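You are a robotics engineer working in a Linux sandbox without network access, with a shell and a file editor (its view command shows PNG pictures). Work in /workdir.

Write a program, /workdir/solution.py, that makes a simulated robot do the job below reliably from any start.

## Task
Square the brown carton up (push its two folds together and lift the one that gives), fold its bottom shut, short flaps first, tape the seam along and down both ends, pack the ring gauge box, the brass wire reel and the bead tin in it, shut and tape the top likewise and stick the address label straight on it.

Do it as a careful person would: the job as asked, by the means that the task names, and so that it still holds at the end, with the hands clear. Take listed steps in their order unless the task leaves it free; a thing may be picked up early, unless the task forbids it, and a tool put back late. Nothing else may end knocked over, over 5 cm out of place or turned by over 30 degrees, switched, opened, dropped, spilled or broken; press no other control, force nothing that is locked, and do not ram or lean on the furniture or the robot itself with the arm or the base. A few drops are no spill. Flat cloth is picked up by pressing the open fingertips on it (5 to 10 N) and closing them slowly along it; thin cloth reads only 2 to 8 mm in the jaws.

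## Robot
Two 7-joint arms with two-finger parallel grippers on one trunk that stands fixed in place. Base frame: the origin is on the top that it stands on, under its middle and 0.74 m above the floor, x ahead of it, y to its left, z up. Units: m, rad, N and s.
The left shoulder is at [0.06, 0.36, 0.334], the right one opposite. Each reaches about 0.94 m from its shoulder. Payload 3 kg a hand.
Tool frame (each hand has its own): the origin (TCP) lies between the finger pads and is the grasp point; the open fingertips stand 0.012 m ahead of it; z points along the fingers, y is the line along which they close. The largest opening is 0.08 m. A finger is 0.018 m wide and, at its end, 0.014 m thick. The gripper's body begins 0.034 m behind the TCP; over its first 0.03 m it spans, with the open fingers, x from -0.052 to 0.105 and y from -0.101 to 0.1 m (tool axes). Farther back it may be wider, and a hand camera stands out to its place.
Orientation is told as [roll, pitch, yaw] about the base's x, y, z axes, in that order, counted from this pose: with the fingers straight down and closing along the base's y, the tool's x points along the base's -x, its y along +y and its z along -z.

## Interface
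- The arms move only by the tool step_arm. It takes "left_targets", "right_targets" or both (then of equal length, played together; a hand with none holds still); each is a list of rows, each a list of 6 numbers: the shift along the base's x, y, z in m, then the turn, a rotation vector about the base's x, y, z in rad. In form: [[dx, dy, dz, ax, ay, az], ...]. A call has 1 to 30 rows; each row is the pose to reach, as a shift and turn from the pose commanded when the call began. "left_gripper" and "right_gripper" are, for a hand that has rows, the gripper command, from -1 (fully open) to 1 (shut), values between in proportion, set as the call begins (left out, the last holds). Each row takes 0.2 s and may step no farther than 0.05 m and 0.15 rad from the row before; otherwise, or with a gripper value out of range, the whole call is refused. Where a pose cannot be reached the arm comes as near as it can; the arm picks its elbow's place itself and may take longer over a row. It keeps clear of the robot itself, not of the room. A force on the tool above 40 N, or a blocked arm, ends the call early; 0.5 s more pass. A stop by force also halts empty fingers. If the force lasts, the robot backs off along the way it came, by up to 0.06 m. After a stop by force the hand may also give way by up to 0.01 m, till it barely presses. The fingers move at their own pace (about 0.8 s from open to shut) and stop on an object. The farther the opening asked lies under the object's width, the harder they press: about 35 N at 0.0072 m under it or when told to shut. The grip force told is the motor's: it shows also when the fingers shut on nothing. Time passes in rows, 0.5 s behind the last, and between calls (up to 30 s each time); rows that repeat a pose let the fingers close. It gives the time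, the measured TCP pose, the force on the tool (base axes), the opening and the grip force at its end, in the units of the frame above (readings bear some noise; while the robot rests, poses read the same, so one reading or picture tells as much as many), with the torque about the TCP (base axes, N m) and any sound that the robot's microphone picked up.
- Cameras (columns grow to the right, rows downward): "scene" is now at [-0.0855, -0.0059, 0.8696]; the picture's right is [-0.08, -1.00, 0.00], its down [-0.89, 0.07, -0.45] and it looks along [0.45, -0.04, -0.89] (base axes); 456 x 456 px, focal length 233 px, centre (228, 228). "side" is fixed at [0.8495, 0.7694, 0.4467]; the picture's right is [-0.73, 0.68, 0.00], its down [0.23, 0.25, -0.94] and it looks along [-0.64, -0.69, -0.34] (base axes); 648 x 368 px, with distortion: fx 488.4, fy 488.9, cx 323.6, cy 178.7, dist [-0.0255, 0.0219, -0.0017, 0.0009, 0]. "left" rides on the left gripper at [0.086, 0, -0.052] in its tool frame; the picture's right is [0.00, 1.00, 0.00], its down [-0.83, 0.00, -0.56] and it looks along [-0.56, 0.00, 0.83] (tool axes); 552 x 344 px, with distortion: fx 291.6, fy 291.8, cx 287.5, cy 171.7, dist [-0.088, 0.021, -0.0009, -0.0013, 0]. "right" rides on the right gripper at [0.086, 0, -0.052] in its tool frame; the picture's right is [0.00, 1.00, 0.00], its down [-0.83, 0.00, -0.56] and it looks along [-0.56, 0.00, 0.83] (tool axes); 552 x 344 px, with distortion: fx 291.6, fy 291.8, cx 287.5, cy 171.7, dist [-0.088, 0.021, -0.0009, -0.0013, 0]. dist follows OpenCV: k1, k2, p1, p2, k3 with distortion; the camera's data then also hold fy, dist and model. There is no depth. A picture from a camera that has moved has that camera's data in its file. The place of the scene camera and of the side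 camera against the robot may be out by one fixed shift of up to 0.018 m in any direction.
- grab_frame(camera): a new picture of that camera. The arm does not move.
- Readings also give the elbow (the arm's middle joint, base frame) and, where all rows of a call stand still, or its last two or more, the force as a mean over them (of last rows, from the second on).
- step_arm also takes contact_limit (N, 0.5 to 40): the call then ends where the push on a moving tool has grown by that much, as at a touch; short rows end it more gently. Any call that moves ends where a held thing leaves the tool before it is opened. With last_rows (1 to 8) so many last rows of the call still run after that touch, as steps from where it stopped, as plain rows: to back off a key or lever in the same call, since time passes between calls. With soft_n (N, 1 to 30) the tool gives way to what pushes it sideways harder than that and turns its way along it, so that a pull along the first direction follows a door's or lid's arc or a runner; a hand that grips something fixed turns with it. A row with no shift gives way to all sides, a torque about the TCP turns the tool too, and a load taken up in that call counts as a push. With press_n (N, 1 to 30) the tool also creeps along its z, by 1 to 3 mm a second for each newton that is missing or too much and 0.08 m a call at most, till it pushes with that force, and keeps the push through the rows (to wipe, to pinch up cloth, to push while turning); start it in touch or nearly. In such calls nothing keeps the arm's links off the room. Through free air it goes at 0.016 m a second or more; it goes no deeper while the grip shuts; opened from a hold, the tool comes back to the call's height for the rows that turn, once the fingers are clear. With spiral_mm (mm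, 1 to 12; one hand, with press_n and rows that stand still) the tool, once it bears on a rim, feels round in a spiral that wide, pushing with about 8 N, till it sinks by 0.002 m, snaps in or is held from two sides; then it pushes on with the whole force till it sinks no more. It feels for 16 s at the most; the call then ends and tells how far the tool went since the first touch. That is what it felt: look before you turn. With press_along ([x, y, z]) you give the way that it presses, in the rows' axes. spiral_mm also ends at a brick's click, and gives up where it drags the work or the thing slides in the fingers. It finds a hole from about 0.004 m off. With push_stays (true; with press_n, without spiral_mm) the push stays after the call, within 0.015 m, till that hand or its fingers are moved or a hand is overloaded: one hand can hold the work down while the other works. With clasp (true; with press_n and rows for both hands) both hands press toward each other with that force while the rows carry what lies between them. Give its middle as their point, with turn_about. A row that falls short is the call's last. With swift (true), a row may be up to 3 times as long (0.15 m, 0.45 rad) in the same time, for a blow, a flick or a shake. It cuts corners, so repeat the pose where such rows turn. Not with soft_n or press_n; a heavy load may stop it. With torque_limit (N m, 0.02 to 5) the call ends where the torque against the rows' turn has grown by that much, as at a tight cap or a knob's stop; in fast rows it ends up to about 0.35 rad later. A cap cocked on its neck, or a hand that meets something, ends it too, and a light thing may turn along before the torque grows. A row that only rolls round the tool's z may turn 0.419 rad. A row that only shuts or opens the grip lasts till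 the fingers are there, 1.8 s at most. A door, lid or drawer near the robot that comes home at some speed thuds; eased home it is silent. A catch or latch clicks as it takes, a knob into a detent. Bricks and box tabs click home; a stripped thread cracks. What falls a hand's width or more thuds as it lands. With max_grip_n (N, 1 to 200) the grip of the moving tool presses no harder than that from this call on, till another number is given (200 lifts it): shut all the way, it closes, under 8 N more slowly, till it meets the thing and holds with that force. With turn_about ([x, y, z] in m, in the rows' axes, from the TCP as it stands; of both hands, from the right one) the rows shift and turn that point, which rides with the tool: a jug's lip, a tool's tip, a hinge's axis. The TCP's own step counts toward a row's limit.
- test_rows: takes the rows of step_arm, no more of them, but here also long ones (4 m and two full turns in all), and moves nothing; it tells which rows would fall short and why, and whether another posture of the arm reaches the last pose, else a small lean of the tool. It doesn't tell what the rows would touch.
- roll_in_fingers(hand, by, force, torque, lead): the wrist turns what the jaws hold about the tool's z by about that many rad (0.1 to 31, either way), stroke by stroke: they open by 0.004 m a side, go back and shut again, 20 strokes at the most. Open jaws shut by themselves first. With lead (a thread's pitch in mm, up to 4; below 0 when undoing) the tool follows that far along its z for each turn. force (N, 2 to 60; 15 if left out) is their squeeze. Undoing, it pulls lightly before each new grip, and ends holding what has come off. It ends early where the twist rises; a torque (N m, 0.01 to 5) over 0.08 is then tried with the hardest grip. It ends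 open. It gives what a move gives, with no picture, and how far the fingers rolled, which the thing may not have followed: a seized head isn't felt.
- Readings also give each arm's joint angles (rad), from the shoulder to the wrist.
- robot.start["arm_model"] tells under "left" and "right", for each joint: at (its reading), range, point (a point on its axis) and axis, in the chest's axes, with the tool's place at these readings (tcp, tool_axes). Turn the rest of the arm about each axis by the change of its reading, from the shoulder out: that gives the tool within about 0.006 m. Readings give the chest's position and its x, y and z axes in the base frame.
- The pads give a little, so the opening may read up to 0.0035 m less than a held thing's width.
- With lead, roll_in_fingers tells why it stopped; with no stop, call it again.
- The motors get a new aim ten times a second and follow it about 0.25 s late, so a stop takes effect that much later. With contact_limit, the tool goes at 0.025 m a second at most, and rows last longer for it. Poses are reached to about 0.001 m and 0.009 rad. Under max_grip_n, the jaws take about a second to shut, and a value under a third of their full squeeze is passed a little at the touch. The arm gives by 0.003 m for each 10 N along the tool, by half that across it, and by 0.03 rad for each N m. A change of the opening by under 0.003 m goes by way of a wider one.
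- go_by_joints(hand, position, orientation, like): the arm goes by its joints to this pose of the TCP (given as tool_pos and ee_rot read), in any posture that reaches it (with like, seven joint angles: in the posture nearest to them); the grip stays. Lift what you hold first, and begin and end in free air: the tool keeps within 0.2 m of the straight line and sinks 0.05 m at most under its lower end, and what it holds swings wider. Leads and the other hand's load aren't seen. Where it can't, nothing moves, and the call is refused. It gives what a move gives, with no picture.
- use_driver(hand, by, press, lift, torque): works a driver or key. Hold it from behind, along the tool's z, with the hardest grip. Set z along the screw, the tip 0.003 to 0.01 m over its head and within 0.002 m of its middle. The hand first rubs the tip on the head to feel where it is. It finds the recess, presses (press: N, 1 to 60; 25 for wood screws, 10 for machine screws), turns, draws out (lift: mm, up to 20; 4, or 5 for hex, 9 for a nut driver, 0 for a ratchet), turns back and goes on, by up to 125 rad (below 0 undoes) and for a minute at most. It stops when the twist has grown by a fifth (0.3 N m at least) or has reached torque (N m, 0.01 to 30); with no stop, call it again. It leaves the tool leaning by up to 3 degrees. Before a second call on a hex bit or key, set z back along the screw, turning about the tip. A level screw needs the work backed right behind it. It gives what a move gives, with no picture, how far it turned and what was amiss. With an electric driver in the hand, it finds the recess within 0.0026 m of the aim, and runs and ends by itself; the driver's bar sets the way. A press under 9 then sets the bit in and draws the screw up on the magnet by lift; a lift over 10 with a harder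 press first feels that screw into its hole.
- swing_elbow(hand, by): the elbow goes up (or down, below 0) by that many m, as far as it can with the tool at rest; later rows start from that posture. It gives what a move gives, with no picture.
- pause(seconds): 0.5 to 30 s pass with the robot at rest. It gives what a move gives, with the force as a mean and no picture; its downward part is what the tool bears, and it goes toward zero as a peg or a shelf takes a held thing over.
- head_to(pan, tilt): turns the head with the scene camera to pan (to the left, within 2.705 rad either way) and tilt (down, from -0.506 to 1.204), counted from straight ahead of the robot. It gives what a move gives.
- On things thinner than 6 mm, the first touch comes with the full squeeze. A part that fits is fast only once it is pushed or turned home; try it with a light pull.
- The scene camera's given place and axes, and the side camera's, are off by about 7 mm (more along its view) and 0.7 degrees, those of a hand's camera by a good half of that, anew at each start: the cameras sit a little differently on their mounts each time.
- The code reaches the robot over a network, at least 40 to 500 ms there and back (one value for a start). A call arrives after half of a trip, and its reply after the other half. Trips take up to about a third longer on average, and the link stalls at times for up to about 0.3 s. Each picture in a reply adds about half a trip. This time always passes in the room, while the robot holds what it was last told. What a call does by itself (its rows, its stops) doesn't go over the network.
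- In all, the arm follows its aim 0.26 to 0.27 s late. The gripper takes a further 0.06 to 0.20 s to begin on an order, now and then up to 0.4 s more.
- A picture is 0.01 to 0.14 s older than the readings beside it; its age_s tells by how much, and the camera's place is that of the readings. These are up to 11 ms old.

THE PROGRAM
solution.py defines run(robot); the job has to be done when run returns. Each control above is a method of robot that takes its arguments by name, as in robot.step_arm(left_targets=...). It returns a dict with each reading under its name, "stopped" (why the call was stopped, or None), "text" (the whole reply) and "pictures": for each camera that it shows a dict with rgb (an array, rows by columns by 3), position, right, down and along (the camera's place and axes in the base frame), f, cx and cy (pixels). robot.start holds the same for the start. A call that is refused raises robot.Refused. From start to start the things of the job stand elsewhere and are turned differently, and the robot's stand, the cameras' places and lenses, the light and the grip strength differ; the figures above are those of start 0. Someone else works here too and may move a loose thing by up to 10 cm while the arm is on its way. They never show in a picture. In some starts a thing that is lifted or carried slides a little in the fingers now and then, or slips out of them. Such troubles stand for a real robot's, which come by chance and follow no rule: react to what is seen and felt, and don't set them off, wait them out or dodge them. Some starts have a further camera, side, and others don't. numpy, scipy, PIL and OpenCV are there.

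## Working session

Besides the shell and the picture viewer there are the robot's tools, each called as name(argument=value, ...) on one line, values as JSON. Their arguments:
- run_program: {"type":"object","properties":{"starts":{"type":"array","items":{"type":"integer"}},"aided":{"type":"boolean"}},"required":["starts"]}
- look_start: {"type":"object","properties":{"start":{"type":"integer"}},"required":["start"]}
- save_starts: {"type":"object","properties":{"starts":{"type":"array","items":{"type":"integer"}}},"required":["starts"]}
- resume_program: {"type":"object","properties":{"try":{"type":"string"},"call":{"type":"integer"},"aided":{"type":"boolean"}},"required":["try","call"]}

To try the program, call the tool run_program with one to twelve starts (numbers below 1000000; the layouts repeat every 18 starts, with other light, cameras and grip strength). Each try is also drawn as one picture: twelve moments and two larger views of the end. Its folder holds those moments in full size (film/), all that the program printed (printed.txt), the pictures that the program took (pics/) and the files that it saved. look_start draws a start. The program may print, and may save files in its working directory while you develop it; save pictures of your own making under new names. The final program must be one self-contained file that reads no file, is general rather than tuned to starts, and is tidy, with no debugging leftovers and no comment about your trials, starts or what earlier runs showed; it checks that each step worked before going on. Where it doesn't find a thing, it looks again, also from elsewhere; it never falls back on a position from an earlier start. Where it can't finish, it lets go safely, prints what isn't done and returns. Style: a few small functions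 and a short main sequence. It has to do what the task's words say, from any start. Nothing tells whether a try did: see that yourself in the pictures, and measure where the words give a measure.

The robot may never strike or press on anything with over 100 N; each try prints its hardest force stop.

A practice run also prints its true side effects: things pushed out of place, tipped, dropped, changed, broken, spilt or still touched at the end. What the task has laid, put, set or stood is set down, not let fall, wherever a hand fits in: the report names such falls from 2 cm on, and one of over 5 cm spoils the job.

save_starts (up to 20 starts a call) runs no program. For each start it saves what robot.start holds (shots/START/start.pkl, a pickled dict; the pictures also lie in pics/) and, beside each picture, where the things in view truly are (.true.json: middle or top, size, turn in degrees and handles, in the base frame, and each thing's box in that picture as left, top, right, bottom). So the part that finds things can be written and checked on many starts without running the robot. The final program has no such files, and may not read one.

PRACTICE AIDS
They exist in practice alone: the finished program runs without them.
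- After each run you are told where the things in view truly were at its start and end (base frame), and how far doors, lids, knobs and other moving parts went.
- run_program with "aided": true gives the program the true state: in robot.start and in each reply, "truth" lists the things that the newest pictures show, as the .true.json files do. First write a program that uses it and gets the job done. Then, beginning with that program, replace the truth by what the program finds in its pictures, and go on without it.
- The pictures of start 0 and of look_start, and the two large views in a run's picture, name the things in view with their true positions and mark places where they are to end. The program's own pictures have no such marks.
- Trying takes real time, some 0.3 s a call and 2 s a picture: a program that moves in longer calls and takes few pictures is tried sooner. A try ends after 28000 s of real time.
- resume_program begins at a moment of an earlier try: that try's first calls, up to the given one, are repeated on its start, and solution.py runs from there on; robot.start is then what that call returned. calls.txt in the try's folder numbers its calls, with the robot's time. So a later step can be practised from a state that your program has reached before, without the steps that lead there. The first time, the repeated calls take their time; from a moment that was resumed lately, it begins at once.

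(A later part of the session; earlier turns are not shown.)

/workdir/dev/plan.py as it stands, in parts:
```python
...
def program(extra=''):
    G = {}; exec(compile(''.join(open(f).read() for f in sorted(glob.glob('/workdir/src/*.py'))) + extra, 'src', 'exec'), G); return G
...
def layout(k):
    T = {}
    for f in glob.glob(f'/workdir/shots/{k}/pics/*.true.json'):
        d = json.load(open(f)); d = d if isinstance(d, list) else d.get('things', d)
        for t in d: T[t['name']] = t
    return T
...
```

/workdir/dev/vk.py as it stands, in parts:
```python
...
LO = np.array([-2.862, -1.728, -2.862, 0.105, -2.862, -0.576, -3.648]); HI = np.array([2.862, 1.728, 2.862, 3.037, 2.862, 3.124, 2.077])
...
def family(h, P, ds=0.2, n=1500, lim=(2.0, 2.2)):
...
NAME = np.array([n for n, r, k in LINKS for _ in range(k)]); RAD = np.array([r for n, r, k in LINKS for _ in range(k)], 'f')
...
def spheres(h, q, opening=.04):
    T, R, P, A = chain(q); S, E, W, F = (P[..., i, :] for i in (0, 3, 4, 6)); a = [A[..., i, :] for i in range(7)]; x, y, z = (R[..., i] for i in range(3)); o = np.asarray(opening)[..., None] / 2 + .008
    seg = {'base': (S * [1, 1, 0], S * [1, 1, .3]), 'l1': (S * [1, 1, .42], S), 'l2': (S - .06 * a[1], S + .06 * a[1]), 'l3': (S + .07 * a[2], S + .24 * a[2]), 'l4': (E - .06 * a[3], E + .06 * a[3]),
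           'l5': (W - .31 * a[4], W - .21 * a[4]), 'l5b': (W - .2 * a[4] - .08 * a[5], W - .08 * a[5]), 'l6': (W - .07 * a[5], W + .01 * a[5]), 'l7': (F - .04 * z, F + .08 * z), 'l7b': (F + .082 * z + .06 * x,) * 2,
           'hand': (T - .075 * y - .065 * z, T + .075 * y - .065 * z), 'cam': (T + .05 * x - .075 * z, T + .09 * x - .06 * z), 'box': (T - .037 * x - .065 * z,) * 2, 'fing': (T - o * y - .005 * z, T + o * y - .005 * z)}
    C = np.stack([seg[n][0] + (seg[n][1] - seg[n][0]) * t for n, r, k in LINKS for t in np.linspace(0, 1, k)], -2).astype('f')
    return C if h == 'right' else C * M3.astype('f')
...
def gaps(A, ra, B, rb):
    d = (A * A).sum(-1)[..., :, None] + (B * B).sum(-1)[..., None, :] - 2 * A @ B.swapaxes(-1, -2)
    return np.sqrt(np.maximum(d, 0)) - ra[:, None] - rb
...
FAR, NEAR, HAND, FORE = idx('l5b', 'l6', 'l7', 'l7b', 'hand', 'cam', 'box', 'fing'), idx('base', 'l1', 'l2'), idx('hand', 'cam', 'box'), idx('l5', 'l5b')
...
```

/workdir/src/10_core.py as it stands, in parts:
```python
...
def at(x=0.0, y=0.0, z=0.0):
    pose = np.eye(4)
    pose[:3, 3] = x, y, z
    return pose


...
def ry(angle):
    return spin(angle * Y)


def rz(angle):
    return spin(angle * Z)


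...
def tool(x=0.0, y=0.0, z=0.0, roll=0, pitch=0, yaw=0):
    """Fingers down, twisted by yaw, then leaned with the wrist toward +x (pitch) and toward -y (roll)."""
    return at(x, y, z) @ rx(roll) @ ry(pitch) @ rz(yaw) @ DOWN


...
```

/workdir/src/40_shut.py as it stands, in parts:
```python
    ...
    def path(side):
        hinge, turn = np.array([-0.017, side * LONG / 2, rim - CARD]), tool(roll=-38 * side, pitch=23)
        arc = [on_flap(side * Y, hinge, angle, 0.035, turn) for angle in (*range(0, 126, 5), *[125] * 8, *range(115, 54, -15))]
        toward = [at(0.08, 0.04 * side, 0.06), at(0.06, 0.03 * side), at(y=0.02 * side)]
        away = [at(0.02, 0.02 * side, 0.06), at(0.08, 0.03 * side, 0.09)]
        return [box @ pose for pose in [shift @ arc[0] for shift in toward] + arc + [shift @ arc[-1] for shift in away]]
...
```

```bash
cd /workdir; cat src/60_pack.py src/70_label.py src/90_main.py; cat dev/mk.py dev/aid.py dev/L.sh
```

```text
# ---------------------------------------------------------------- packing
# The hand fits only into the carton's middle, so the box goes on the floor there and the round things on the box.

PLACES = {'ring gauge box': (0.033, 0.047, 19), 'bead tin': (0.046, 0.059, 20), 'brass wire reel': (-0.007, 0.057, 7)}


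def clearance(pose, opening, obstacles):
    """How near the hand comes to boxes, each given by its frame and its size."""
    fingers = [(x, side * (opening / 2 + y), z) for x in (-0.009, 0.009) for side in (1, -1)
               for y, z in ((0, 0.012), (0.014, 0.012), (0.025, -0.01))]
    body = [(x, y, z) for x in (-0.025, 0.025) for y in np.linspace(-0.1, 0.1, 5) for z in (-0.034, -0.1)]
    points = np.c_[fingers + body + [(-0.053, 0, -0.046), (0.096, 0, -0.045), (0.11, 0, -0.066)], np.ones(35)]
    return min(np.linalg.norm(np.maximum(np.abs(points @ (inv(frame) @ pose).T)[:, :3] - np.divide(size, 2), 0), axis=1).min()
               for frame, size in obstacles)


def elbow_room(hand, pose):
    """The distance of the arm's wrist from its shoulder; the arm cannot fold to less than 0.22."""
    away = place(backed(pose, 0.207)) - SHOULDER[hand]
    level = away * [1, 1, 0] - pose[:3, 2] * (away[:2] @ pose[:2, 2])
    return np.linalg.norm(away - 0.088 * level / np.linalg.norm(level))


def grip_on(rig, name):
    """The best way to take a thing: clear of its neighbours, within reach, and leaned as it will be set down."""
    item, (length, width, height) = rig.things[name], ITEMS[name]
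    obstacles = [(rig.things[other], ITEMS[other]) for other in ITEMS if other != name and other in rig.things]
    obstacles += [(rig.box, (WIDE + 0.01, LONG + 0.01, 0.37)), (rig.things['address label'], (0.13, 0.11, 0.01))]
    turns = range(-90, 150, 15) if length == width else [(heading(item) + 90) % 180 - 90 + half for half in (0, 180)]
    grips = [(at(*place(item)[:2], 0.004 + height) @ rz(turn) @ tool((width - length) * 0.3, pitch=pitch), turn, pitch)
             for turn in turns for pitch in (8, 14, 20, 26, 32, 38)]

    def merit(choice):
        pose, turn, pitch = choice
        room = min(clearance(way, width + 0.016, obstacles) for way in (pose, backed(pose, 0.05)))
        return min(room, 0.012) + 0.3 * min(elbow_room('right', pose), 0.27) - abs(pitch - PLACES[name][2]) / 5e3 - abs(turn - 60) / 5e4
    return max(grips, key=merit)[0]


def see_items(rig, wanted):
    """Finds the things that are still to be packed, on the tray or near it."""
    tray = place(rig.things['tray'] if 'tray' in rig.things else search(rig, 'right', 'tray'))
    rig.go('right', over(tray, 0.4, 'right'), grip=OPEN)
    view = rig.view('right')
    for name in set(ITEMS) - rig.packed:
        rig.things[name] = at(*tray[:2], MODELS[name][1])
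        if not glance(rig, view, name, 0.18):
            del rig.things[name]
    if wanted not in rig.things:
        look_at(rig, 'right', wanted, 0.35)


def pick(rig, name):
    width = ITEMS[name][1]
    for _ in range(5):
        see_items(rig, name)
        grip = grip_on(rig, name)
        rig.go('right', at(0.04, 0, 0.12) @ backed(grip, 0.08), backed(grip, 0.08))
        if not stays(rig, 'right', name):
            continue
        grip = grip_on(rig, name)
        rig.go('right', backed(grip, 0.04), grip=width + 0.016)
        if rig.go('right', grip, step=0.004, contact_limit=5) and abs(rig.grip('right', 0) - width) < 0.006:
            rig.held['right'], rig.taken['right'] = name, grip
            rig.go('right', backed(grip, 0.04), at(0.05, 0, 0.17) @ backed(grip, 0.04))
            return
        rig.grip('right', width + 0.02)
        rig.go('right', backed(rig.pose('right'), 0.08))
    raise Trouble(f'the {name} is not in the fingers')


def in_carton(rig, name, height):
    """The right hand at that height over a thing's place in the carton; it just fits between the carton's ends."""
    x, _, pitch = PLACES[name]
    return rig.box @ at(x, -0.003, height) @ rx(-3) @ rz(180) @ tool(pitch=pitch)


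def stow(rig, name):
    height = PLACES[name][1]
    rig.go('right', in_carton(rig, name, 0.24), in_carton(rig, name, 0.17))
    require(rig.go('right', in_carton(rig, name, height + 0.02), step=0.005, contact_limit=6), 'the hand does not go into the carton')
    rig.go('right', in_carton(rig, name, height), step=0.002, contact_limit=3)
    rig.grip('right', ITEMS[name][1] + 0.014)
    del rig.held['right']
    rig.go('right', in_carton(rig, name, 0.17), step=0.02)


def is_packed(rig, name):
    rig.go('right', in_carton(rig, name, 0.24))
    return fit([rig.view('right')], MODELS[name][0], rig.box @ at(z=0.035), (0.06, 0.09, 0.016, 180, 0), 8000)[1] > FOUND


def pack(rig):
    look_at_carton(rig)
    rig.park('left')
    for name in ITEMS:
        if name not in rig.packed and not ('right' in rig.taken and is_packed(rig, name)):
            pick(rig, name)
            stow(rig, name)
            require(is_packed(rig, name), f'the {name} is not in the carton')
        rig.things.pop(name, None)
        rig.packed.add(name)
    rig.park('left', 'right')


# ---------------------------------------------------------------- the label
# Its frame lies in its middle, with x toward the end that stands out of the feeder.

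def on_label(label, x, z):
    """The right hand, pinching the label's end."""
    return label @ tool(x, 0, z, pitch=50, yaw=90) @ ry(35)


def take_label(rig):
    label = close_in(rig, 'right', 'address label', 0.3, lambda seen: [on_label(seen, 0.15, 0.11), on_label(seen, 0.09, 0.014)], 0.04)
    rig.go('right', on_label(label, 0.049, 0.014), step=0.008)
    rig.grip('right', 0)
    rig.go('right', on_label(label, 0.055, 0.03), on_label(label, 0.075, 0.06), step=0.004)
    rig.go('right', on_label(label, 0.12, 0.16), step=0.02)


def stick_label(rig):
    """Lays the label on the back flap with the right hand and presses it on with the left, from its free end."""
    def finger(x, z):
        return goal @ touching((x, 0, z), Z, tool(pitch=-12, roll=-28))

    goal = rig.box @ at(-0.033, -0.02, UPRIGHT) @ rz(-90)
    rig.go('left', at(0.06, 0.16, 0.1) @ finger(-0.045, 0.08), grip=0)
    take_label(rig)
    rig.go('right', on_label(goal, 0.05, 0.16), on_label(goal, 0.016, 0.1), step=0.02, swing=5)
    hanging = goal @ at(0.016, 0, 0.1) @ ry(-51) @ at(-0.055)
    require(fit([rig.view('left')], label_model(False), hanging, (0.02, 0.02, 0.02, 15, 0), 4000)[1] > FOUND, 'the label is not in the fingers')
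    rig.go('right', on_label(goal, 0.016, 0.087), on_label(goal, 0.032, 0.065), on_label(goal, 0.042, 0.045), step=0.004)
    rig.go('left', finger(-0.08, 0.07), finger(-0.045, 0.03), finger(-0.045, 0.008), finger(-0.045, 0.003))
    rig.press('left', 10)
    rig.grip('right', 0.01)
    rig.go('right', on_label(goal, 0.075, 0.04), step=0.003)
    rig.go('right', viewpoint(place(goal), 0.33, roll=50, pitch=15))
    for x in (-0.025, -0.005, 0.015, 0.032, 0.048):
        rig.go('left', raised(rig.pose('left'), 0.012), finger(x, 0.012), finger(x, 0.003))
        rig.press('left', 10)
    rig.go('left', at(0.06, 0.16, 0.1) @ finger(-0.045, 0.08))
    label, score = fit([rig.view('right')], label_model(False), goal, (0.04, 0.04, 0, 25, 0), 4000)
    rig.park('left', 'right')
    if score < FOUND or apart(label, goal)[1] > 6:
        print('the label does not lie straight on the carton')


# ---------------------------------------------------------------- the job

def let_go(rig, hands):
    """Sets down what the hands hold, draws them back and parks them."""
    for hand in hands:
        if hand not in rig.held:
            rig.grip(hand, min(rig.opening(hand) + 0.016, OPEN))
        clear = backed(rig.pose(hand), 0.05)
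        rig.go(hand, clear, raised(clear, max(0.3 - clear[2, 3], 0.03)), step=0.015)
    for hand in hands:
        if rig.held.get(hand) == 'tape gun':
            return_gun(rig)
        elif hand in rig.held:
            put_down(rig, hand)
        rig.park(hand)


def attempt(rig, step, hands=('right', 'left')):
    """Does a step; after a trouble the hands let go and the step starts again with a new look."""
    for _ in range(4):
        try:
            step(rig)
            return True
        except (Trouble, rig.robot.Refused) as trouble:
            print(f'{step.__name__}: {trouble}')
        for order in (hands, hands[::-1], hands):
            try:
                let_go(rig, order)
                break
            except (Trouble, rig.robot.Refused) as trouble:
                print(f'letting go: {trouble}')
    return False


STEPS = [survey, square_up, shut_bottom, turn_over, pack, shut_top, stick_label]


def run(robot):
    rig = Rig(robot)
    for done, step in enumerate(STEPS):
        if not attempt(rig, step):
            print('not done:', ', '.join(step.__name__.replace('_', ' ') for step in STEPS[done:]))
            return
    print('the carton is packed, taped and labelled')
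"""mk.py [first last memrun memphase] -> solution.py with dev hook ; mk.py final -> plain"""
import sys,glob,pickle
a=sys.argv[1:]; src=''.join(open(f).read() for f in sorted(glob.glob('/workdir/src/*.py')))
if a[:1]!=['final']:
    until=max([int(x[1:]) for x in a if x[0]=='@'],default=0); a=[x for x in a if x[0]!='@']
    fake=tuple(x for x in a if x.startswith('see_')); a=[None if x=='-' else x for x in a if x not in fake]+[None]*4; mem=None
    if a[2]:
        d=glob.glob(f'/workdir/runs/{a[2]}_*')[0]; mem=f'{d}/mem_{a[3] or a[0]}.pkl'; print('resume',d.split('/')[-1],until or pickle.load(open(mem,'rb'))['n'])
    src+=f"\nimport sys; sys.path.insert(0,'/workdir/dev'); import aid\nrun=aid.wrap(globals(),{a[0]!r},{a[1]!r},{mem!r},{fake!r},{until})\n"
open('/workdir/solution.py','w').write(src); compile(src,'s','exec')
"""dev hook: logging, phases, truth"""
import numpy as np, pickle, json, traceback, cv2, os, time
np.set_printoptions(precision=4, suppress=True, linewidth=200)
class Spy:
    def __init__(s, robot, n0): s.r = robot; s.n = n0; s.start = robot.start; s.Refused = robot.Refused; s.truth = {}; s.tag = ''; s.last = robot.start; s.until = 0; s.trace = ()
    def __getattr__(s, name):
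        def f(**k):
            try:
                if s.n < s.until:
                    n, nm, r = s.tape.pop(0); assert nm == name and n == s.n, f'replay mismatch at {s.n}: {nm} vs {name}'
                    if isinstance(r, str): raise s.Refused(r)
                else: r = getattr(s.r, name)(**k)
            except Exception as e:
                pickle.dump((s.n, name, str(e)), open('tape.pkl', 'ab')); open('log.txt', 'a').write(f'REFUSED {name} {e}\n'); raise
            pickle.dump((s.n, name, r), open('tape.pkl', 'ab'))
            s.n += 1
            if name == 'grab_frame':
                c = k['camera']; s.truth.update({t['name']: t for t in r.get('truth', [])})
                pickle.dump({'pic': r['pictures'][c], 'truth': r.get('truth'), 'state': {a: b for a, b in s.last.items() if a not in ('pictures', 'truth', 'arm_model')}}, open(f'p{s.n:03d}_{s.tag}_{c}.pkl', 'wb'))
                open('log.txt', 'a').write(f'[{s.n}] pic {c}\n')
            elif 'left_tool_pos' in r:
                s.last = r
                hs = [h for h in ('left', 'right') if h + '_targets' in k or k.get('hand') == h] or ['left', 'right']
                ex = ' '.join(l.replace('hand out of reach, approached as far as the arm can','OOR')[:200] for l in r['text'].split('\n') if not l.startswith(('hardest press', 'left_', 'right_', 'time', 'chest', 'head pan', 'left joints allow', 'right joints allow', 'stops so far', 'stopped', 'truth')))
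                why = (r['stopped'] or '').split(';')[0].replace('the force on the tool ', '').replace(' (the readings are from after the stop)', '')[:90]
                for h in hs:
                    g = lambda key, n: np.round(r[h + key], n).tolist()
                    open('log.txt', 'a').write(f"[{s.n}] {name[:2]}{len(k.get(h+'_targets',[]))} {h[0].upper()} p={g('_tool_pos',4)} F={g('_contact_force',1)} T={g('_torque',1)} o={r[h+'_opening']} q={g('_joint angles',1)} {why} {ex}\n".replace(', ', ' '))
                if s.trace and any(fr.name in s.trace for fr in traceback.extract_stack()):
                    s.truth = {}; s.grab_frame(camera='scene'); open('log.txt', 'a').write(f'      {brief(s.truth)}\n')
            return r
        return f
def truth(rig, cams=('scene', 'left', 'right')):
    rig.robot.truth = {}
    for c in cams:
        if c in ('left', 'right', 'scene') or rig.has_side: rig.robot.grab_frame(camera=c)
    return rig.robot.truth
def brief(T):
    s = ' '.join(f"{n[13:].replace(' flap','').replace('bottom','b').replace('top','t').replace(' wall','W').replace(' ','')}={t['now']:.0f}" for n, t in sorted(T.items()) if 'now' in t)
    c = T.get('brown carton'); i = T.get('brown carton inside')
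    s += ''.join(f" {n.split()[-1]}{T[n]['centre']}/{T[n]['yaw']:.0f}/{T[n]['tilt']}".replace(', ', ',') for n in ('ring gauge box', 'bead tin', 'brass wire reel', 'address label') if n in T and T[n]['centre'][1] > -0.03)
    s += ''.join(f" tin/{T[n]['yaw']:.0f}" for n in ('bead tin',) if n in T)
    return f"{s} {c and (c['centre'], c['yaw'], c['tilt'])} {i and (i['top'], i['yaw'])}"
def peek(rig, tag='', cams=('scene', 'side')):
    T = truth(rig, cams); m = f'   [{rig.robot.n}] {tag} {brief(T)}'; print(m); open('log.txt', 'a').write(m + '\n'); return T
def keep(rig): return {k: [tuple(x) for x in v] if k == 'stages' else v for k, v in rig.__dict__.items() if k not in ('robot', 'state', 'views')}
def load_tape(path):
    f = open(path, 'rb'); out = []
    while True:
        try: out.append(pickle.load(f))
        except EOFError: return out
def wrap(G, first=None, last=None, mem=None, fake=(), until=0):
    def note(m, show=True):
        open('log.txt', 'a').write(m + '\n')
        if show: print(m)
    G['print'] = lambda *a: note(f'!! [{spies[0].n}] ' + ' '.join(map(str, a))[:170]); spies = []
    fit0 = G['fit']
    def fit(views, model, guess, reach, *a):
        P, sc = fit0(views, model, guess, reach, *a); import sys; fr = sys._getframe(1); fr.f_code.co_name[0] == '<' and 'stage' in fr.f_locals and note(f"   stage {tuple(fr.f_locals['stage'])[1:]}", False)
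        note(f"   fit {fr.f_code.co_name} {fr.f_locals.get('name', '')} {P[:3, 3].round(4).tolist()} yaw {G['heading'](P @ G['rz'](90)) - 90:.1f} shear {np.degrees(P[:3, 0] @ P[:3, 1]):.1f} score {sc:.2f}", False)
        return P, sc
    G['fit'] = fit
    def after(name, cams):
        f = G[name]
        def g(rig, *a, **k):
            note(f'-- {name}', False); r = f(rig, *a, **k)
            if cams and rig.aided:
                T = truth(rig, cams); note(f'   [{rig.robot.n}] {name} {brief(T)}', False)
            return r
        g.__name__ = name; G[name] = g
    for n in ('drag_to_edge', 'squeeze', 'open_fully', 'stand_up', 'look_at_carton', 'fold_short_flaps', 'fold_long_flaps', 'take_gun', 'tape_seam', 'lay_down', 'splay_front_flap', 'stow', 'take_label'):
        if n in G: after(n, ('scene',))
    for n in ('pick', 'return_gun', 'raise_up', 'hold_back_flap', 'let_go'):
        if n in G: after(n, ())
    def run(robot):
        m = pickle.load(open(mem, 'rb')) if mem else {'n': 0, 'vars': {}}
        spy = Spy(robot, m['n']); spies[:] = [spy]; rig = G['Rig'](spy); rig.has_side = 'side' in robot.start.get('pictures', {}); rig.__dict__.update(m['vars']); rig.aided = 'truth' in robot.start; spy.trace = [x[4:] for x in fake]
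        if until:
            spy.until = until; spy.tape = [t for t in load_tape(os.path.dirname(mem) + '/tape.pkl') if t[0] >= m['n']]; rig.state = spy.last = m['state']
        if 'stages' in m['vars']: rig.stages = [G['Carton'](*x) for x in rig.stages]
        rig.has_side = m['vars'].get('has_side', rig.has_side)
        steps = G['STEPS']; names = [f.__name__ for f in steps]
        try:
            for f in steps[names.index(first) if first else 0: names.index(last) + 1 if last else None]:
                pickle.dump({'n': spy.n, 'state': rig.state, 'vars': keep(rig)}, open(f'mem_{f.__name__}.pkl', 'wb'))
                spy.tag = f.__name__; print(f'{f.__name__}@{spy.n}', end=' '); open('log.txt', 'a').write(f'== {f.__name__}\n'); ok = G['attempt'](rig, f); G['require'](ok, 'gave up')
            pickle.dump({'n': spy.n, 'state': rig.state, 'vars': keep(rig)}, open('mem_end.pkl', 'wb')); print('== end at call', spy.n)
        except Exception as e:
            print(f'FAILED at call {spy.n}:', repr(e)[:300], ' <- '.join(f'{f.name}:{f.lineno}' for f in traceback.extract_tb(e.__traceback__)[::-1][:5]))
        if last != 'collect': peek(rig, 'final')
    return run
L () 
{ 
    awk -v a=$2 -v b=$3 '{ if (match($0,/^ *\[[0-9]+\]/)) {n=substr($0,RSTART,RLENGTH); gsub(/[^0-9]/,"",n)}; if (n+0>=a && n+0<=b && $0 !~ /\] pic/) print}' $1/log.txt | cut -c1-${4:-210}
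}
```

```bash
cd /workdir/runs; . ../dev/L.sh; L 048_start85 288 312 200; cd ../dev; cat vk.py plan.py scen.py
```

```text
[288] st12 L p=[0.3848 0.2801 0.2624] F=[-0.1 -0.3 0.7] T=[0.0 0.0 0.0] o=0.0799 q=[0.2 0.2 -0.2 2.2 0.4 1.9 -0.5]  
[288] st12 R p=[0.3445 -0.0248 0.2685] F=[0.2 -0.2 -0.8] T=[0.0 0.0 -0.0] o=0.0801 q=[0.3 0.1 0.2 2.3 0.8 1.5 -0.2]  
   fit recognise  [0.2631, 0.1608, 0.0] yaw -8.9 shear 8.0 score 0.31
   fit recognise  [0.2344, 0.1353, 0.0] yaw -11.9 shear -0.9 score 0.58
   [291] look_at_carton backb=90 backt=90 backW=90 frontt=90 leftb=90 leftt=90 leftW=90 rightt=90 rightW=90 box[0.251,0.131,0.019]/167/0 tin[0.273,0.123,0.048]/104/0 reel[0.218,0.139,0.047]/88/0 tin/1
== stick_label
[292] st16 L p=[0.2596 0.3221 0.3048] F=[-0.9 0.8 -0.7] T=[0.0 -0.0 0.0] o=0.0 q=[0.2 -0.8 -0.2 2.8 0.1 1.6 -1.6]  
-- take_label
[293] st8 R p=[0.1426 -0.1662 0.222] F=[0.8 0.9 0.7] T=[-0.0 -0.0 0.0] o=0.0801 q=[0.3 -0.2 0.3 2.8 0.6 1.7 0.3]  
   fit glance address label [0.0076, -0.1714, 0.075] yaw -23.0 shear 0.0 score 1.03
[295] st18 R p=[0.0904 -0.2035 0.0884] F=[0.1 -0.4 0.2] T=[-0.0 -0.0 0.0] o=0.0397 q=[0.5 0.1 0.3 2.9 0.5 1.1 -1.0]  
   fit stays address label [0.0086, -0.1721, 0.075] yaw -22.8 shear 0.0 score 0.74
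[297] st5 R p=[0.0663 -0.196 0.09] F=[0.5 -0.2 0.9] T=[0.0 -0.0 0.0] o=0.0397 q=[0.6 0.1 0.4 2.9 0.6 1.1 -1.0]  right OOR: row 4 (row 4: the arm would meet the robot's body; short by 0.006 m and 0.0 r
!! [297] stick_label: the right hand fell short
-- let_go
[298] st5 R p=[0.0664 -0.196 0.09] F=[0.1 -0.8 -0.5] T=[0.0 0.0 0.0] o=0.0559 q=[0.6 0.1 0.4 2.9 0.6 1.1 -1.0]  
[299] st17 R p=[0.1064 -0.1811 0.3004] F=[-0.6 0.1 -0.3] T=[0.0 -0.0 0.0] o=0.0559 q=[0.5 -0.6 0.3 2.8 0.5 1.9 -0.8]  
[300] st5 L p=[0.2594 0.3221 0.3049] F=[-0.2 -0.3 0.9] T=[-0.0 0.0 -0.0] o=0.0162 q=[0.2 -0.8 -0.2 2.8 0.1 1.6 -1.6]  
[301] st7 L p=[0.2833 0.3268 0.379] F=[-0.5 0.0 -0.9] T=[0.0 0.0 0.0] o=0.0162 q=[0.3 -0.7 -0.2 2.6 0.1 1.8 -1.6]  
[302] st19 R p=[0.4796 -0.3602 0.3318] F=[-0.2 -0.3 1.1] T=[0.0 0.0 0.0] o=0.0801 q=[-0.1 -0.4 0.1 2.5 0.0 1.1 -0.0]  
[303] st18 L p=[0.4826 0.3601 0.3289] F=[-0.6 0.5 -0.5] T=[0.0 0.0 -0.0] o=0.08 q=[-0.1 -0.4 0.1 2.5 0.1 1.0 -0.0]  
[304] st18 L p=[0.2575 0.3228 0.3027] F=[0.1 -0.1 0.2] T=[-0.0 0.0 -0.0] o=0.0 q=[0.3 -0.8 -0.2 2.8 0.0 1.6 -1.6]  
-- take_label
[305] st11 R p=[0.1476 -0.1632 0.2204] F=[0.2 1.0 0.5] T=[-0.0 -0.0 -0.0] o=0.0801 q=[0.2 -0.2 0.4 2.7 0.6 1.7 0.3]  
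   fit glance address label [0.0075, -0.1714, 0.075] yaw -23.0 shear 0.0 score 1.01
[307] st18 R p=[0.0857 -0.2103 0.0895] F=[0.2 0.4 0.2] T=[0.0 -0.0 0.0] o=0.0402 q=[0.4 0.1 0.4 2.9 0.5 1.1 -1.0]  
   fit stays address label [0.0087, -0.1724, 0.075] yaw -22.7 shear -0.0 score 0.69
[309] st5 R p=[0.0781 -0.204 0.0888] F=[0.3 0.4 -0.2] T=[0.0 -0.0 -0.0] o=0.0402 q=[0.5 0.1 0.5 2.9 0.5 1.1 -1.0]  right OOR: row 2 (row 2: the arm would meet the robot's body; short by 0.006 m and 0.
!! [309] stick_label: the right hand fell short
-- let_go
[310] st5 R p=[0.0782 -0.204 0.0887] F=[0.2 0.3 0.1] T=[0.0 -0.0 -0.0] o=0.056 q=[0.5 0.1 0.5 2.9 0.5 1.1 -1.0]  
[311] st17 R p=[0.117 -0.1916 0.3003] F=[-0.1 -0.6 0.2] T=[-0.0 0.0 0.0] o=0.056 q=[0.4 -0.6 0.3 2.7 0.4 1.9 -0.9]  
[312] st5 L p=[0.2577 0.3226 0.3026] F=[-0.3 -0.7 0.3] T=[-0.0 0.0 -0.0] o=0.0161 q=[0.3 -0.8 -0.2 2.8 0.0 1.6 -1.6]  
"""vectorised kinematics, sphere model and posture optimiser (right arm; left by mirroring)"""
import numpy as np
from scipy.spatial.transform import Rotation as Rot
LO = np.array([-2.862, -1.728, -2.862, 0.105, -2.862, -0.576, -3.648]); HI = np.array([2.862, 1.728, 2.862, 3.037, 2.862, 3.124, 2.077])
S0 = np.array([.06, -.36, .334]); M4 = np.diag([1., -1, 1, 1]); M3 = np.array([1., -1, 1])
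def Rz(a):
    c, s = np.cos(a), np.sin(a); R = np.zeros(np.shape(a) + (3, 3)); R[..., 0, 0] = R[..., 1, 1] = c; R[..., 1, 0] = s; R[..., 0, 1] = -s; R[..., 2, 2] = 1; return R
def Ry(a):
    c, s = np.cos(a), np.sin(a); R = np.zeros(np.shape(a) + (3, 3)); R[..., 0, 0] = R[..., 2, 2] = c; R[..., 0, 2] = s; R[..., 2, 0] = -s; R[..., 1, 1] = 1; return R
def chain(q):
    R1 = Rz(q[..., 0]); R2 = R1 @ Ry(q[..., 1]); R3 = R2 @ Rz(q[..., 2]); E = S0 + R3 @ [.0825, 0, .316]
    R4 = R3 @ Ry(q[..., 3]); W = E + R4 @ [-.0825, 0, .384]; R5 = R4 @ Rz(q[..., 4]); R6 = R5 @ Ry(q[..., 5])
    F = W - .088 * R6[..., 0]; R7 = R6 @ Rz(q[..., 6]); T = F + .207 * R7[..., 2]; S = S0 + 0 * E
    return T, R7, np.stack([S, S, S, E, W, W, F], -2), np.stack([R1[..., 2], R1[..., 1], R2[..., 2], R3[..., 1], R4[..., 2], R5[..., 1], R6[..., 2]], -2)
def jac(q):
    T, R, P, A = chain(q); return T, R, np.concatenate([np.cross(A, T[..., None, :] - P), A], -1).swapaxes(-1, -2)
def mir(h, P): return P if h == 'right' else M4 @ P @ M4
def fk(h, q):
    T, R, *_ = chain(np.asarray(q, float)); P = np.eye(4); P[:3, :3] = R; P[:3, 3] = T; return mir(h, P)
def family(h, P, ds=0.2, n=1500, lim=(2.0, 2.2)):
    P = mir(h, P); p, R = P[:3, 3], P[:3, :3]; a, b = np.hypot(.0825, .316), np.hypot(.0825, .384); off = np.arctan2(.0825, .316) + np.arctan2(.0825, .384)
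    q7 = np.linspace(LO[6], HI[6], n); R6 = R @ Rz(-q7); W = p - .207 * R[:, 2] + .088 * R6[..., 0] - S0
    out = []
    with np.errstate(invalid='ignore'):
        q4 = np.arccos(((W * W).sum(1) - a * a - b * b) / (2 * a * b)) + off
        w4 = Ry(-q4) @ [.0825, 0, .316] + [-.0825, 0, .384]; w6 = np.einsum('nji,nj->ni', R6, W); s5 = np.arcsin(-w6[:, 1] / w4[:, 0])
        for q5 in (s5, (2 * np.pi - s5) % (2 * np.pi) - np.pi):
            w5 = np.einsum('nij,nj->ni', Rz(-q5), w4); q6 = (np.arctan2(w5[:, 0], w5[:, 2]) - np.arctan2(w6[:, 0], w6[:, 2]) + 1) % (2 * np.pi) - 1
            R3 = R6 @ Ry(-q6) @ Rz(-q5) @ Ry(-q4)
            for sg in (1, -1):
                out.append(np.c_[np.arctan2(sg * R3[:, 1, 2], sg * R3[:, 0, 2]), sg * np.arccos(np.clip(R3[:, 2, 2], -1, 1)), np.arctan2(sg * R3[:, 2, 1], -sg * R3[:, 2, 0]), q4, q5, q6, q7])
        Q = np.vstack(out); Q = Q[((Q >= LO) & (Q <= HI)).all(1)]
    Q = Q[(abs(Q[:, 0]) < lim[0]) & (abs(Q[:, 2]) < lim[1])]; keep = []
    while len(Q): keep.append(Q[0]); Q = Q[np.linalg.norm(Q - Q[0], axis=1) > ds]
    return np.array(keep).reshape(-1, 7)
def track(h, q, poses, step=.025):
    """q (N,7) -> Q (N,T,7), smallest singular value (N,T), error (N,T)"""
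    q = np.array(q, float); out, sv, err = [], [], []; prev = None; W = np.array([1, 1, 1, .3, .3, .3])[:, None]
    for P in poses:
        P = mir(h, P)
        if prev is not None and np.allclose(P, prev, atol=1e-6): out.append(q); sv.append(sv[-1]); err.append(err[-1]); continue
        prev = P if prev is None else prev
        a = Rot.from_matrix(P[:3, :3] @ prev[:3, :3].T).as_rotvec(); d = P[:3, 3] - prev[:3, 3]; n = int(max(np.linalg.norm(d) / step, np.linalg.norm(a) / (3 * step))) + 1
        for i in [*range(1, n + 1), n]:
            T, R, J = jac(q); D = (Rot.from_rotvec(a * i / n).as_matrix() @ prev[:3, :3]) @ R.swapaxes(1, 2)
            e = np.c_[prev[:3, 3] + d * i / n - T, (D[:, 2, 1] - D[:, 1, 2]) / 2, (D[:, 0, 2] - D[:, 2, 0]) / 2, (D[:, 1, 0] - D[:, 0, 1]) / 2]
            dq = (J.swapaxes(1, 2) @ np.linalg.solve(J @ J.swapaxes(1, 2) + 2e-5 * np.eye(6), e[..., None]))[..., 0]; q = q + np.clip(dq, -.4, .4)
        JW = J * W; out.append(q); sv.append(np.sqrt(np.abs(np.linalg.eigvalsh(JW @ JW.swapaxes(1, 2))[:, 0]))); err.append(np.linalg.norm(e[:, :3], axis=1)); prev = P
    return np.stack(out, 1), np.stack(sv, 1), np.stack(err, 1)
LINKS = [('base', .095, 2), ('l1', .065, 3), ('l2', .062, 3), ('l3', .062, 3), ('l4', .06, 3), ('l5', .06, 2), ('l5b', .04, 3), ('l6', .055, 2), ('l7', .048, 3), ('l7b', .03, 1), ('hand', .032, 5), ('cam', .02, 2), ('box', .02, 1), ('fing', .012, 2)]
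NAME = np.array([n for n, r, k in LINKS for _ in range(k)]); RAD = np.array([r for n, r, k in LINKS for _ in range(k)], 'f')
def idx(*names): return np.flatnonzero(np.isin(NAME, names))
def spheres(h, q, opening=.04):
    T, R, P, A = chain(q); S, E, W, F = (P[..., i, :] for i in (0, 3, 4, 6)); a = [A[..., i, :] for i in range(7)]; x, y, z = (R[..., i] for i in range(3)); o = np.asarray(opening)[..., None] / 2 + .008
    seg = {'base': (S * [1, 1, 0], S * [1, 1, .3]), 'l1': (S * [1, 1, .42], S), 'l2': (S - .06 * a[1], S + .06 * a[1]), 'l3': (S + .07 * a[2], S + .24 * a[2]), 'l4': (E - .06 * a[3], E + .06 * a[3]),
           'l5': (W - .31 * a[4], W - .21 * a[4]), 'l5b': (W - .2 * a[4] - .08 * a[5], W - .08 * a[5]), 'l6': (W - .07 * a[5], W + .01 * a[5]), 'l7': (F - .04 * z, F + .08 * z), 'l7b': (F + .082 * z + .06 * x,) * 2,
           'hand': (T - .075 * y - .065 * z, T + .075 * y - .065 * z), 'cam': (T + .05 * x - .075 * z, T + .09 * x - .06 * z), 'box': (T - .037 * x - .065 * z,) * 2, 'fing': (T - o * y - .005 * z, T + o * y - .005 * z)}
    C = np.stack([seg[n][0] + (seg[n][1] - seg[n][0]) * t for n, r, k in LINKS for t in np.linspace(0, 1, k)], -2).astype('f')
    return C if h == 'right' else C * M3.astype('f')
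POLE = np.array([(-.09 * t, 0, .85 * t, .025) for t in np.linspace(0, 1, 24)] + [(x, 0, .085, .035) for x in (-.06, 0, .06)] + [(0, 0, .02, .05)], 'f')
def gaps(A, ra, B, rb):
    d = (A * A).sum(-1)[..., :, None] + (B * B).sum(-1)[..., None, :] - 2 * A @ B.swapaxes(-1, -2)
    return np.sqrt(np.maximum(d, 0)) - ra[:, None] - rb
def boxgap(C, r, frame, size):
    L = np.abs((C - frame[:3, 3]) @ frame[:3, :3]) - np.divide(size, 2)
    return np.linalg.norm(np.maximum(L, 0), axis=-1) + np.minimum(L.max(-1), 0) - r
FAR, NEAR, HAND, FORE = idx('l5b', 'l6', 'l7', 'l7b', 'hand', 'cam', 'box', 'fing'), idx('base', 'l1', 'l2'), idx('hand', 'cam', 'box'), idx('l5', 'l5b')
ARM = idx('base', 'l1', 'l2', 'l3', 'l4', 'l5', 'l5b', 'l6', 'l7', 'l7b'); MOV = idx('l3', 'l4', 'l5', 'l5b', 'l6', 'l7', 'l7b'); ALLH = idx('hand', 'cam', 'box', 'fing'); ALL = np.r_[MOV, ALLH]
def pair(A, i, B, j): return gaps(A[..., i, :], RAD[i], B[..., j, :], RAD[j]).min((-1, -2))
def pole(A): return gaps(A[..., ALL, :], RAD[ALL], POLE[:, :3], POLE[:, 3]).min((-1, -2))
"""records the program's paths with an ideal robot and optimises its postures"""
import sys, glob, json, traceback, numpy as np
from vk import *
np.set_printoptions(precision=2, suppress=True, linewidth=200)
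def program(extra=''):
    G = {}; exec(compile(''.join(open(f).read() for f in sorted(glob.glob('/workdir/src/*.py'))) + extra, 'src', 'exec'), G); return G
DOWN = np.diag([-1., 1, -1, 1]); HANDS = ('left', 'right'); SKIP = ('call', 'move', 'go', 'grip', 'posture', 'roll', 'press', '<lambda>', '<listcomp>', '<genexpr>', 'hold')
class Ideal:
    Refused = RuntimeError
    def __init__(s, G):
        s.P = {h: fk(h, G['PARK_JOINTS']) for h in HANDS}; s.o = dict.fromkeys(HANDS, .08); s.rows = []; s.posts = [(0, h, 'park', np.array(G['PARK_JOINTS'])) for h in HANDS]; s.start = s.state(); s.rig = None; s.row()
    def state(s, stop=None):
        d = {'stopped': stop, 'text': ''}
        for h, P in s.P.items(): d.update({h + '_tool_pos': P[:3, 3], h + '_ee_rot': Rot.from_matrix((P @ DOWN)[:3, :3]).as_euler('xyz'), h + '_contact_force': np.zeros(3), h + '_torque': np.zeros(3), h + '_opening': s.o[h], h + '_joint angles': np.full(7, 9.)})
        return d
    def where(s):
        f = [f for f in traceback.extract_stack() if f.filename == 'src' and f.name not in SKIP]; s.stack = [x.name for x in f]; return f'{f[-1].name}:{f[-1].lineno}' if f else 'start'
    def row(s, w='start', force=False):
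        if s.rows and not force and all(np.linalg.norm(s.P[h][:3, 3] - s.rows[-1]['P'][h][:3, 3]) < .022 and np.trace(s.P[h][:3, :3].T @ s.rows[-1]['P'][h][:3, :3]) > 2.99 for h in HANDS): return
        s.rows.append({'w': w, 'P': dict(s.P), 'o': dict(s.o), 'stack': getattr(s, 'stack', []), 'box': getattr(s.rig, 'box', None), 'stages': list(getattr(s.rig, 'stages', [])), 'held': dict(getattr(s.rig, 'held', {}))})
    def step_arm(s, **k):
        w = s.where(); P0 = dict(s.P); hs = [h for h in HANDS if h + '_targets' in k]; n = len(k[hs[0] + '_targets'])
        for h in hs:
            if h + '_gripper' in k: s.o[h] = .04 * (1 - k[h + '_gripper']) or (.047 if w.startswith('pick') else 0)
        for i in range(n):
            for h in hs:
                r = np.array(k[h + '_targets'][i]); P = P0[h].copy(); P[:3, 3] += r[:3]; P[:3, :3] = Rot.from_rotvec(r[3:]).as_matrix() @ P[:3, :3]; s.P[h] = P
            if 'contact_limit' in k and w.startswith('tape_seam') and i == int(n * .6): break
            s.row(w, i == n - 1)
        return s.state('as was asked' if 'contact_limit' in k and w[:4] not in ('pick', 'stow') else None)
    def go_by_joints(s, hand, position, orientation, like):
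        P = np.eye(4); P[:3, 3] = position; P[:3, :3] = Rot.from_euler('xyz', orientation).as_matrix(); s.P[hand] = P @ DOWN; w = s.where()
        s.posts.append((len(s.rows), hand, 'park' if w.startswith('park') else w, np.array(like))); s.row(w, True); return s.state()
    def grab_frame(s, **k): pass
    def pause(s, **k): return s.state()
def layout(k):
    T = {}
    for f in glob.glob(f'/workdir/shots/{k}/pics/*.true.json'):
        d = json.load(open(f)); d = d if isinstance(d, list) else d.get('things', d)
        for t in d: T[t['name']] = t
    return T
def soft(x, good, scale): return np.maximum(0, (good - x) / scale) ** 2
GOOD = {'lim': (.25, .2), 'sv': (.06, .02), 'err': (-.002, .004), 'own': (.035, .03), 'fore': (.02, .03), 'pole': (.025, .03), 'env': (.03, .025), 'arms': (.075, .04), 'cross': (.04, .03)}
class Stretch:
    """one hand from a posture point to its next"""
    def __init__(s, rows, t0, t1, h, name, like, env, only=False):
        s.t0, s.t1, s.h, s.name, s.like = t0, t1, h, name, like; R = rows[t0:t1]; s.w = [r['w'] for r in R]
        F = family(h, R[0]['P'][h], .05 if only or name == 'park' else .12, lim=(2.6, 2.6))
        s.dead = not len(F)
        if s.dead: F = like[None]
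        if only or name == 'park': F = F[[np.linalg.norm(F - like, axis=1).argmin()]]
        s.Q, sv, err = track(h, F, [r['P'][h] for r in R]); s.C = C = spheres(h, s.Q, np.array([r['o'][h] for r in R]))
        s.m = {'lim': np.minimum(s.Q - LO, HI - s.Q).min(-1), 'sv': sv, 'err': -err, 'own': pair(C, FAR, C, NEAR), 'fore': pair(C, HAND, C, FORE), 'pole': pole(C), 'env': np.stack([env(r, h, C[:, i]) for i, r in enumerate(R)], 1)}
        s.cost = sum(soft(v.min(1), *GOOD[k]) + .5 * soft(v, *GOOD[k]).mean(1) for k, v in s.m.items()); s.i = s.near(like)
    def near(s, like): return np.linalg.norm(s.Q[:, 0] - like, axis=1).argmin()
def between(A, B): return {'arms': pair(A, ARM, B, ARM), 'cross': np.minimum(pair(A, ARM, B, ALLH), pair(A, ALLH, B, ARM))}
class Plan:
    def __init__(s, rows, posts, env, only=False):
        s.S = []; s.rows = rows
        for h in HANDS:
            ps = [p for p in posts if p[1] == h]
            s.S += [Stretch(rows, p[0], t1, h, p[2], p[3], env, only) for p, t1 in zip(ps, [p[0] for p in ps[1:]] + [len(rows)]) if t1 > p[0]]
    def other(s, st): return np.concatenate([x.C[x.i] for x in s.S if x.h != st.h])[st.t0:st.t1]
    def costs(s, st):
        c = st.cost.copy(); ok = np.flatnonzero(c < c.min() + 12); c += 50; c[ok] -= 50
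        c[ok] += sum(soft(v.min(1), *GOOD[k]) + .5 * soft(v, *GOOD[k]).mean(1) for k, v in between(st.C[ok], s.other(st)).items())
        c = np.minimum(c, 30); near = np.linalg.norm(st.Q[:, None, 0] - st.Q[None, :, 0], axis=2) < .3; c = .5 * c + .5 * (near * c).max(1) + 1.0 * (near.sum(1) < 4)
        for x in s.S:
            if x.h == st.h and x.t1 == st.t0: c += jump(st.Q[:, 0] - x.Q[x.i, -1])
            if x.h == st.h and x.t0 == st.t1: c += jump(st.Q[:, -1] - x.Q[x.i, 0])
        return c
    def report(s, all=False, tag=''):
        tot = 0
        for st in sorted(s.S, key=lambda x: x.t0):
            m = {**{k: v[st.i] for k, v in st.m.items()}, **between(st.C[st.i], s.other(st))}; c = sum(soft(v.min(), *GOOD[k]) for k, v in m.items()); tot += c
            bad = [f"{k}{np.minimum(st.Q[st.i, v.argmin()] - LO, HI - st.Q[st.i, v.argmin()]).argmin() + 1 if k == 'lim' else ''}={v.min():.3f}@{st.w[v.argmin()]}" for k, v in m.items() if soft(v.min(), *GOOD[k]) > .55 and not (k == 'env' and st.w[v.argmin()].startswith('fold_short') and v.min() > 0)]
            j = [np.linalg.norm(st.Q[st.i, 0] - x.Q[x.i, -1]) for x in s.S if x.h == st.h and x.t1 == st.t0]
            if j and j[0] > 2.2: bad.append(f'jump={j[0]:.1f}')
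            if bad or all or st.dead: print(tag, st.name, st.h[0].upper(), 'DEAD' if st.dead else str(np.round(st.Q[st.i, 0], 1).tolist()).replace(', ', ' '), *bad)
        return tot
def jump(d): d = np.linalg.norm(d, axis=-1); return .04 * d + .5 * np.maximum(d - 2, 0) ** 2
def optimise(plans, rounds=3, start_free=False):
    """one like-vector for each named posture point, over all plans"""
    names = list(dict.fromkeys((st.name, st.h) for p in plans for st in sorted(p.S, key=lambda x: x.t0) if st.name != 'park' and not any(st.name.startswith(a[1:]) for a in sys.argv if a[0] == '='))); out = {}
    if start_free:
        for p in plans:
            for st in p.S: st.i = st.cost.argmin()
    for _ in range(rounds):
        for key in names:
            sts = [(p, st) for p in plans for st in p.S if (st.name, st.h) == key]; C = [p.costs(st) for p, st in sts]
            cand = np.round(np.vstack([st.Q[np.argsort(c)[:12], 0] for (p, st), c in zip(sts, C)]), 1)
            like = min(cand, key=lambda l: sum(c[st.near(l)] ** 1.5 + .01 * np.linalg.norm(st.Q[st.near(l), 0] - l) for (p, st), c in zip(sts, C))); out[key] = like
            for p, st in sts: st.i = st.near(like)
    return out
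"""scen.py LAYOUTS phases [-o] [-a]: checks (or optimises) the postures"""
from plan import *
EDGE={11:.372,12:.372,16:.372,13:.322}
GUN={0:(0.0675,0.559,10),2:(0.062,0.641,-10),6:(0.016,0.56,10),11:(0.037,0.641,-9.5),12:(0.016,0.56,10),16:(0.037,0.641,-9.5),13:(-0.04,0.595,1)}
def record(k, phases, G=None, spot=None):
    G = G or program(); at, rz = G['at'], G['rz']; f = Ideal(G); f.rig = rig = G['Rig'](f); T = layout(k); fr = lambda n: at(*T[n]['centre']) @ rz(T[n]['yaw'])
    G['Rig'].view = lambda s, h: None
    g = GUN.get(k, GUN[0]); known = {'tape gun': at(*g[:2], .029) @ rz(g[2]), 'address label': fr('address label') @ rz(-90), **{n: fr(n) for n in G['ITEMS']}}
    known['tray'] = at(*np.mean([known[n][:3, 3] for n in G['ITEMS']], axis=0)); c = T.get('brown carton', {'centre': [.25, .135], 'yaw': 90})
    known['flat carton'] = at(*c['centre'][:2]) @ rz(c['yaw'] - 90) @ at(0, -.105); rig.things = dict(known)
    def glance(rig, view, name, reach=0):
        if name != 'flat carton': rig.things[name] = known[name]
        return True
    G.update(require=lambda c, m: None, glance=glance, fit=lambda v, m, guess, *a: (guess, 1.0), tape_shows=lambda *a: True, is_packed0=G['is_packed'])
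    G['is_packed'] = lambda rig, n: G['is_packed0'](rig, n) and 'right' in rig.taken and rig.held.get('last') == n
    stow = G['stow']; G['stow'] = lambda rig, n: (stow(rig, n), rig.held.update(last=n))
    G['recognise'] = lambda rig, v, st: st[0] if st[0].front == 90 == st[0].back else st[-1]; G['attempt'] = lambda rig, f, *a: f(rig) or True; G['settle'](rig, at(EDGE.get(k, .422)))
    if spot is not None: rig.spot = spot
    rig.box = rig.spot
    for p in phases:
        rig.stages = [G['Carton'](*((G['UPSIDE_DOWN'], 0) if p == 'shut_bottom' else (G['UPRIGHT'], G['SPLAY'])), 0, 0)]; G[p](rig)
    feeder = known['address label'] @ at(-.026, 0, -.0375); edge = EDGE.get(k, .422)
    def env(r, h, C):
        g = boxgap(C[:, MOV], RAD[MOV], at(edge - 1, 0, -.05), (2, 3, .1)).min(1)
        g = np.minimum(g, boxgap(C[:, MOV], RAD[MOV], feeder, (.12, .12, .075)).min(1))
        if r['stages'] and {'pack', 'shut_and_tape'} & set(r['stack']):
            H = r['stages'][0].rim + (.075 if 'tape_seam' not in r['stack'] else 0); g = np.minimum(g, .015 + boxgap(C[:, MOV], RAD[MOV], r['box'] @ at(z=H / 2), (.16, .22, H)).min(1))
        return g
    return f, env
if __name__ == '__main__':
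    ks = sys.argv[1].split(','); plans = []
    for k in ks:
        f, env = record(int(k), sys.argv[2].split(',')); plans.append(Plan(f.rows, f.posts, env, '-o' not in sys.argv))
    if '-o' in sys.argv:
        for key, like in optimise(plans).items(): print(*key, like.tolist())
    for k, p in zip(ks, plans): print(k, 'total %.1f' % p.report('-a' in sys.argv, k))
```

```bash
cd /workdir/dev; cat > /tmp/t1.py <<'E'
import sys; sys.path.insert(0,'/workdir/dev')
from plan import *
G=program(); globals().update({k:G[k] for k in ('at','rz','ry','rx','tool')})
for k in (0,2,6,11,12,13,16):
    t=layout(k)['address label']; print(k,t['centre'],t['yaw']-90)
q=np.array([0.6,0.1,0.4,2.9,0.6,1.1,-1.0])
L=at(0.0086,-0.1721,0.075)@rz(-22.8)
for x in (.09,.062,.049):
  for a,p,yaw in ((35,50,90),(50,50,90),(60,50,90),(-35,50,-90),(-50,50,-90)):
    P=L@tool(x,0,.014,pitch=p,yaw=yaw)@ry(a); F=family('right',P,.15)
    C=spheres('right',F); g=gaps(C[:,FAR],RAD[FAR],C[:,NEAR],RAD[NEAR]); m=g.min((1,2)); lim=np.minimum(F-LO,HI-F).min(1)
    if not len(F): print(x,a,yaw,'none'); continue
    i=np.linalg.norm(F-q,axis=1).argmin(); u,v=np.unravel_index(g[i].argmin(),g[i].shape); j=np.minimum(m*5,lim).argmax()
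    print(x,a,yaw,F[i],'%.3f'%m[i],NAME[FAR][u],NAME[NEAR][v],'| best',F[j],'%.3f %.2f'%(m[j],lim[j]), 'low %.3f'%(C[j,:,2]-RAD)[ALL].min())
E
python /tmp/t1.py
```

```text
0 [0.08, -0.13, 0.075] 0.0
2 [0.08, -0.13, 0.075] 0.0
6 [0.044, -0.146, 0.075] 1.0
11 [0.04, -0.133, 0.075] -7.0
12 [0.038, -0.181, 0.075] -6.0
13 [0.008, -0.171, 0.075] -23.0
16 [0.03, -0.13, 0.075] 0.0
0.09 35 90 [ 0.49  0.1   0.37  2.91  0.47  1.12 -1.01] 0.019 cam base | best [ 2.    0.2  -1.04  2.89  0.66  1.24 -1.18] 0.019 0.14 low 0.034
0.09 50 90 [ 0.59  0.24  0.35  2.79  0.28  1.25 -0.88] 0.046 cam base | best [ 2.    0.4  -0.91  2.75  0.61  1.43 -1.2 ] 0.046 0.28 low 0.026
0.09 60 90 [ 0.74  0.33  0.26  2.7   0.2   1.35 -0.83] 0.054 fing base | best [ 1.99  0.5  -0.82  2.67  0.55  1.52 -1.2 ] 0.054 0.37 low 0.020
0.09 -35 -90 [-0.78  0.71  1.25  2.92 -0.35  1.08 -3.49] 0.052 box base | best [-0.5  -1.49  1.83  2.77  1.23  2.29  1.37] 0.043 0.23 low 0.034
0.09 -50 -90 [-0.37  0.61  1.08  2.79 -0.2   1.23 -3.58] 0.053 fing base | best [-0.59  0.95  1.14  2.77 -0.51  1.35 -3.27] 0.053 0.27 low 0.026
0.062 35 90 [ 0.59  0.08  0.38  2.94  0.58  1.1  -1.01] 0.012 cam base | best [ 1.98  0.15 -0.94  2.92  0.71  1.2  -1.12] 0.012 0.12 low 0.034
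0.062 50 90 [ 0.71  0.23  0.33  2.8   0.38  1.23 -0.88] 0.040 cam base | best [ 1.99  0.35 -0.83  2.77  0.65  1.4  -1.13] 0.040 0.27 low 0.026
0.062 60 90 [ 0.74  0.33  0.34  2.71  0.26  1.32 -0.8 ] 0.057 cam base | best [ 1.99  0.46 -0.76  2.68  0.59  1.51 -1.14] 0.057 0.36 low 0.020
0.062 -35 -90 [-0.72  0.76  1.23  2.95 -0.37  1.02 -3.41] 0.049 box base | best [-1.07  1.55  1.09  2.87 -1.02  1.57 -2.86] 0.049 0.17 low 0.034
0.062 -50 -90 [-0.34  0.67  1.11  2.81 -0.2   1.18 -3.5 ] 0.057 fing base | best [-0.73  1.39  1.13  2.74 -0.79  1.55 -2.93] 0.057 0.29 low 0.026
0.049 35 90 [ 0.56  0.08  0.46  2.94  0.62  1.09 -1.  ] 0.011 cam base | best [ 1.98  0.13 -0.89  2.93  0.75  1.18 -1.1 ] 0.011 0.11 low 0.034
0.049 50 90 [ 0.71  0.23  0.37  2.81  0.41  1.22 -0.86] 0.038 cam base | best [ 2.    0.33 -0.8   2.77  0.68  1.39 -1.11] 0.038 0.26 low 0.026
0.049 60 90 [ 0.75  0.33  0.37  2.71  0.3   1.31 -0.79] 0.056 cam base | best [ 1.99  0.44 -0.72  2.68  0.61  1.51 -1.12] 0.056 0.36 low 0.020
0.049 -35 -90 [-0.71  0.83  1.22  2.96 -0.43  1.   -3.33] 0.050 box base | best [-1.03  1.54  1.08  2.88 -1.03  1.52 -2.84] 0.050 0.16 low 0.034
0.049 -50 -90 [-0.35  0.74  1.12  2.82 -0.25  1.16 -3.42] 0.061 fing base | best [-0.4  -1.4   1.88  2.66  1.14  2.26  1.47] 0.061 0.33 low 0.026
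```

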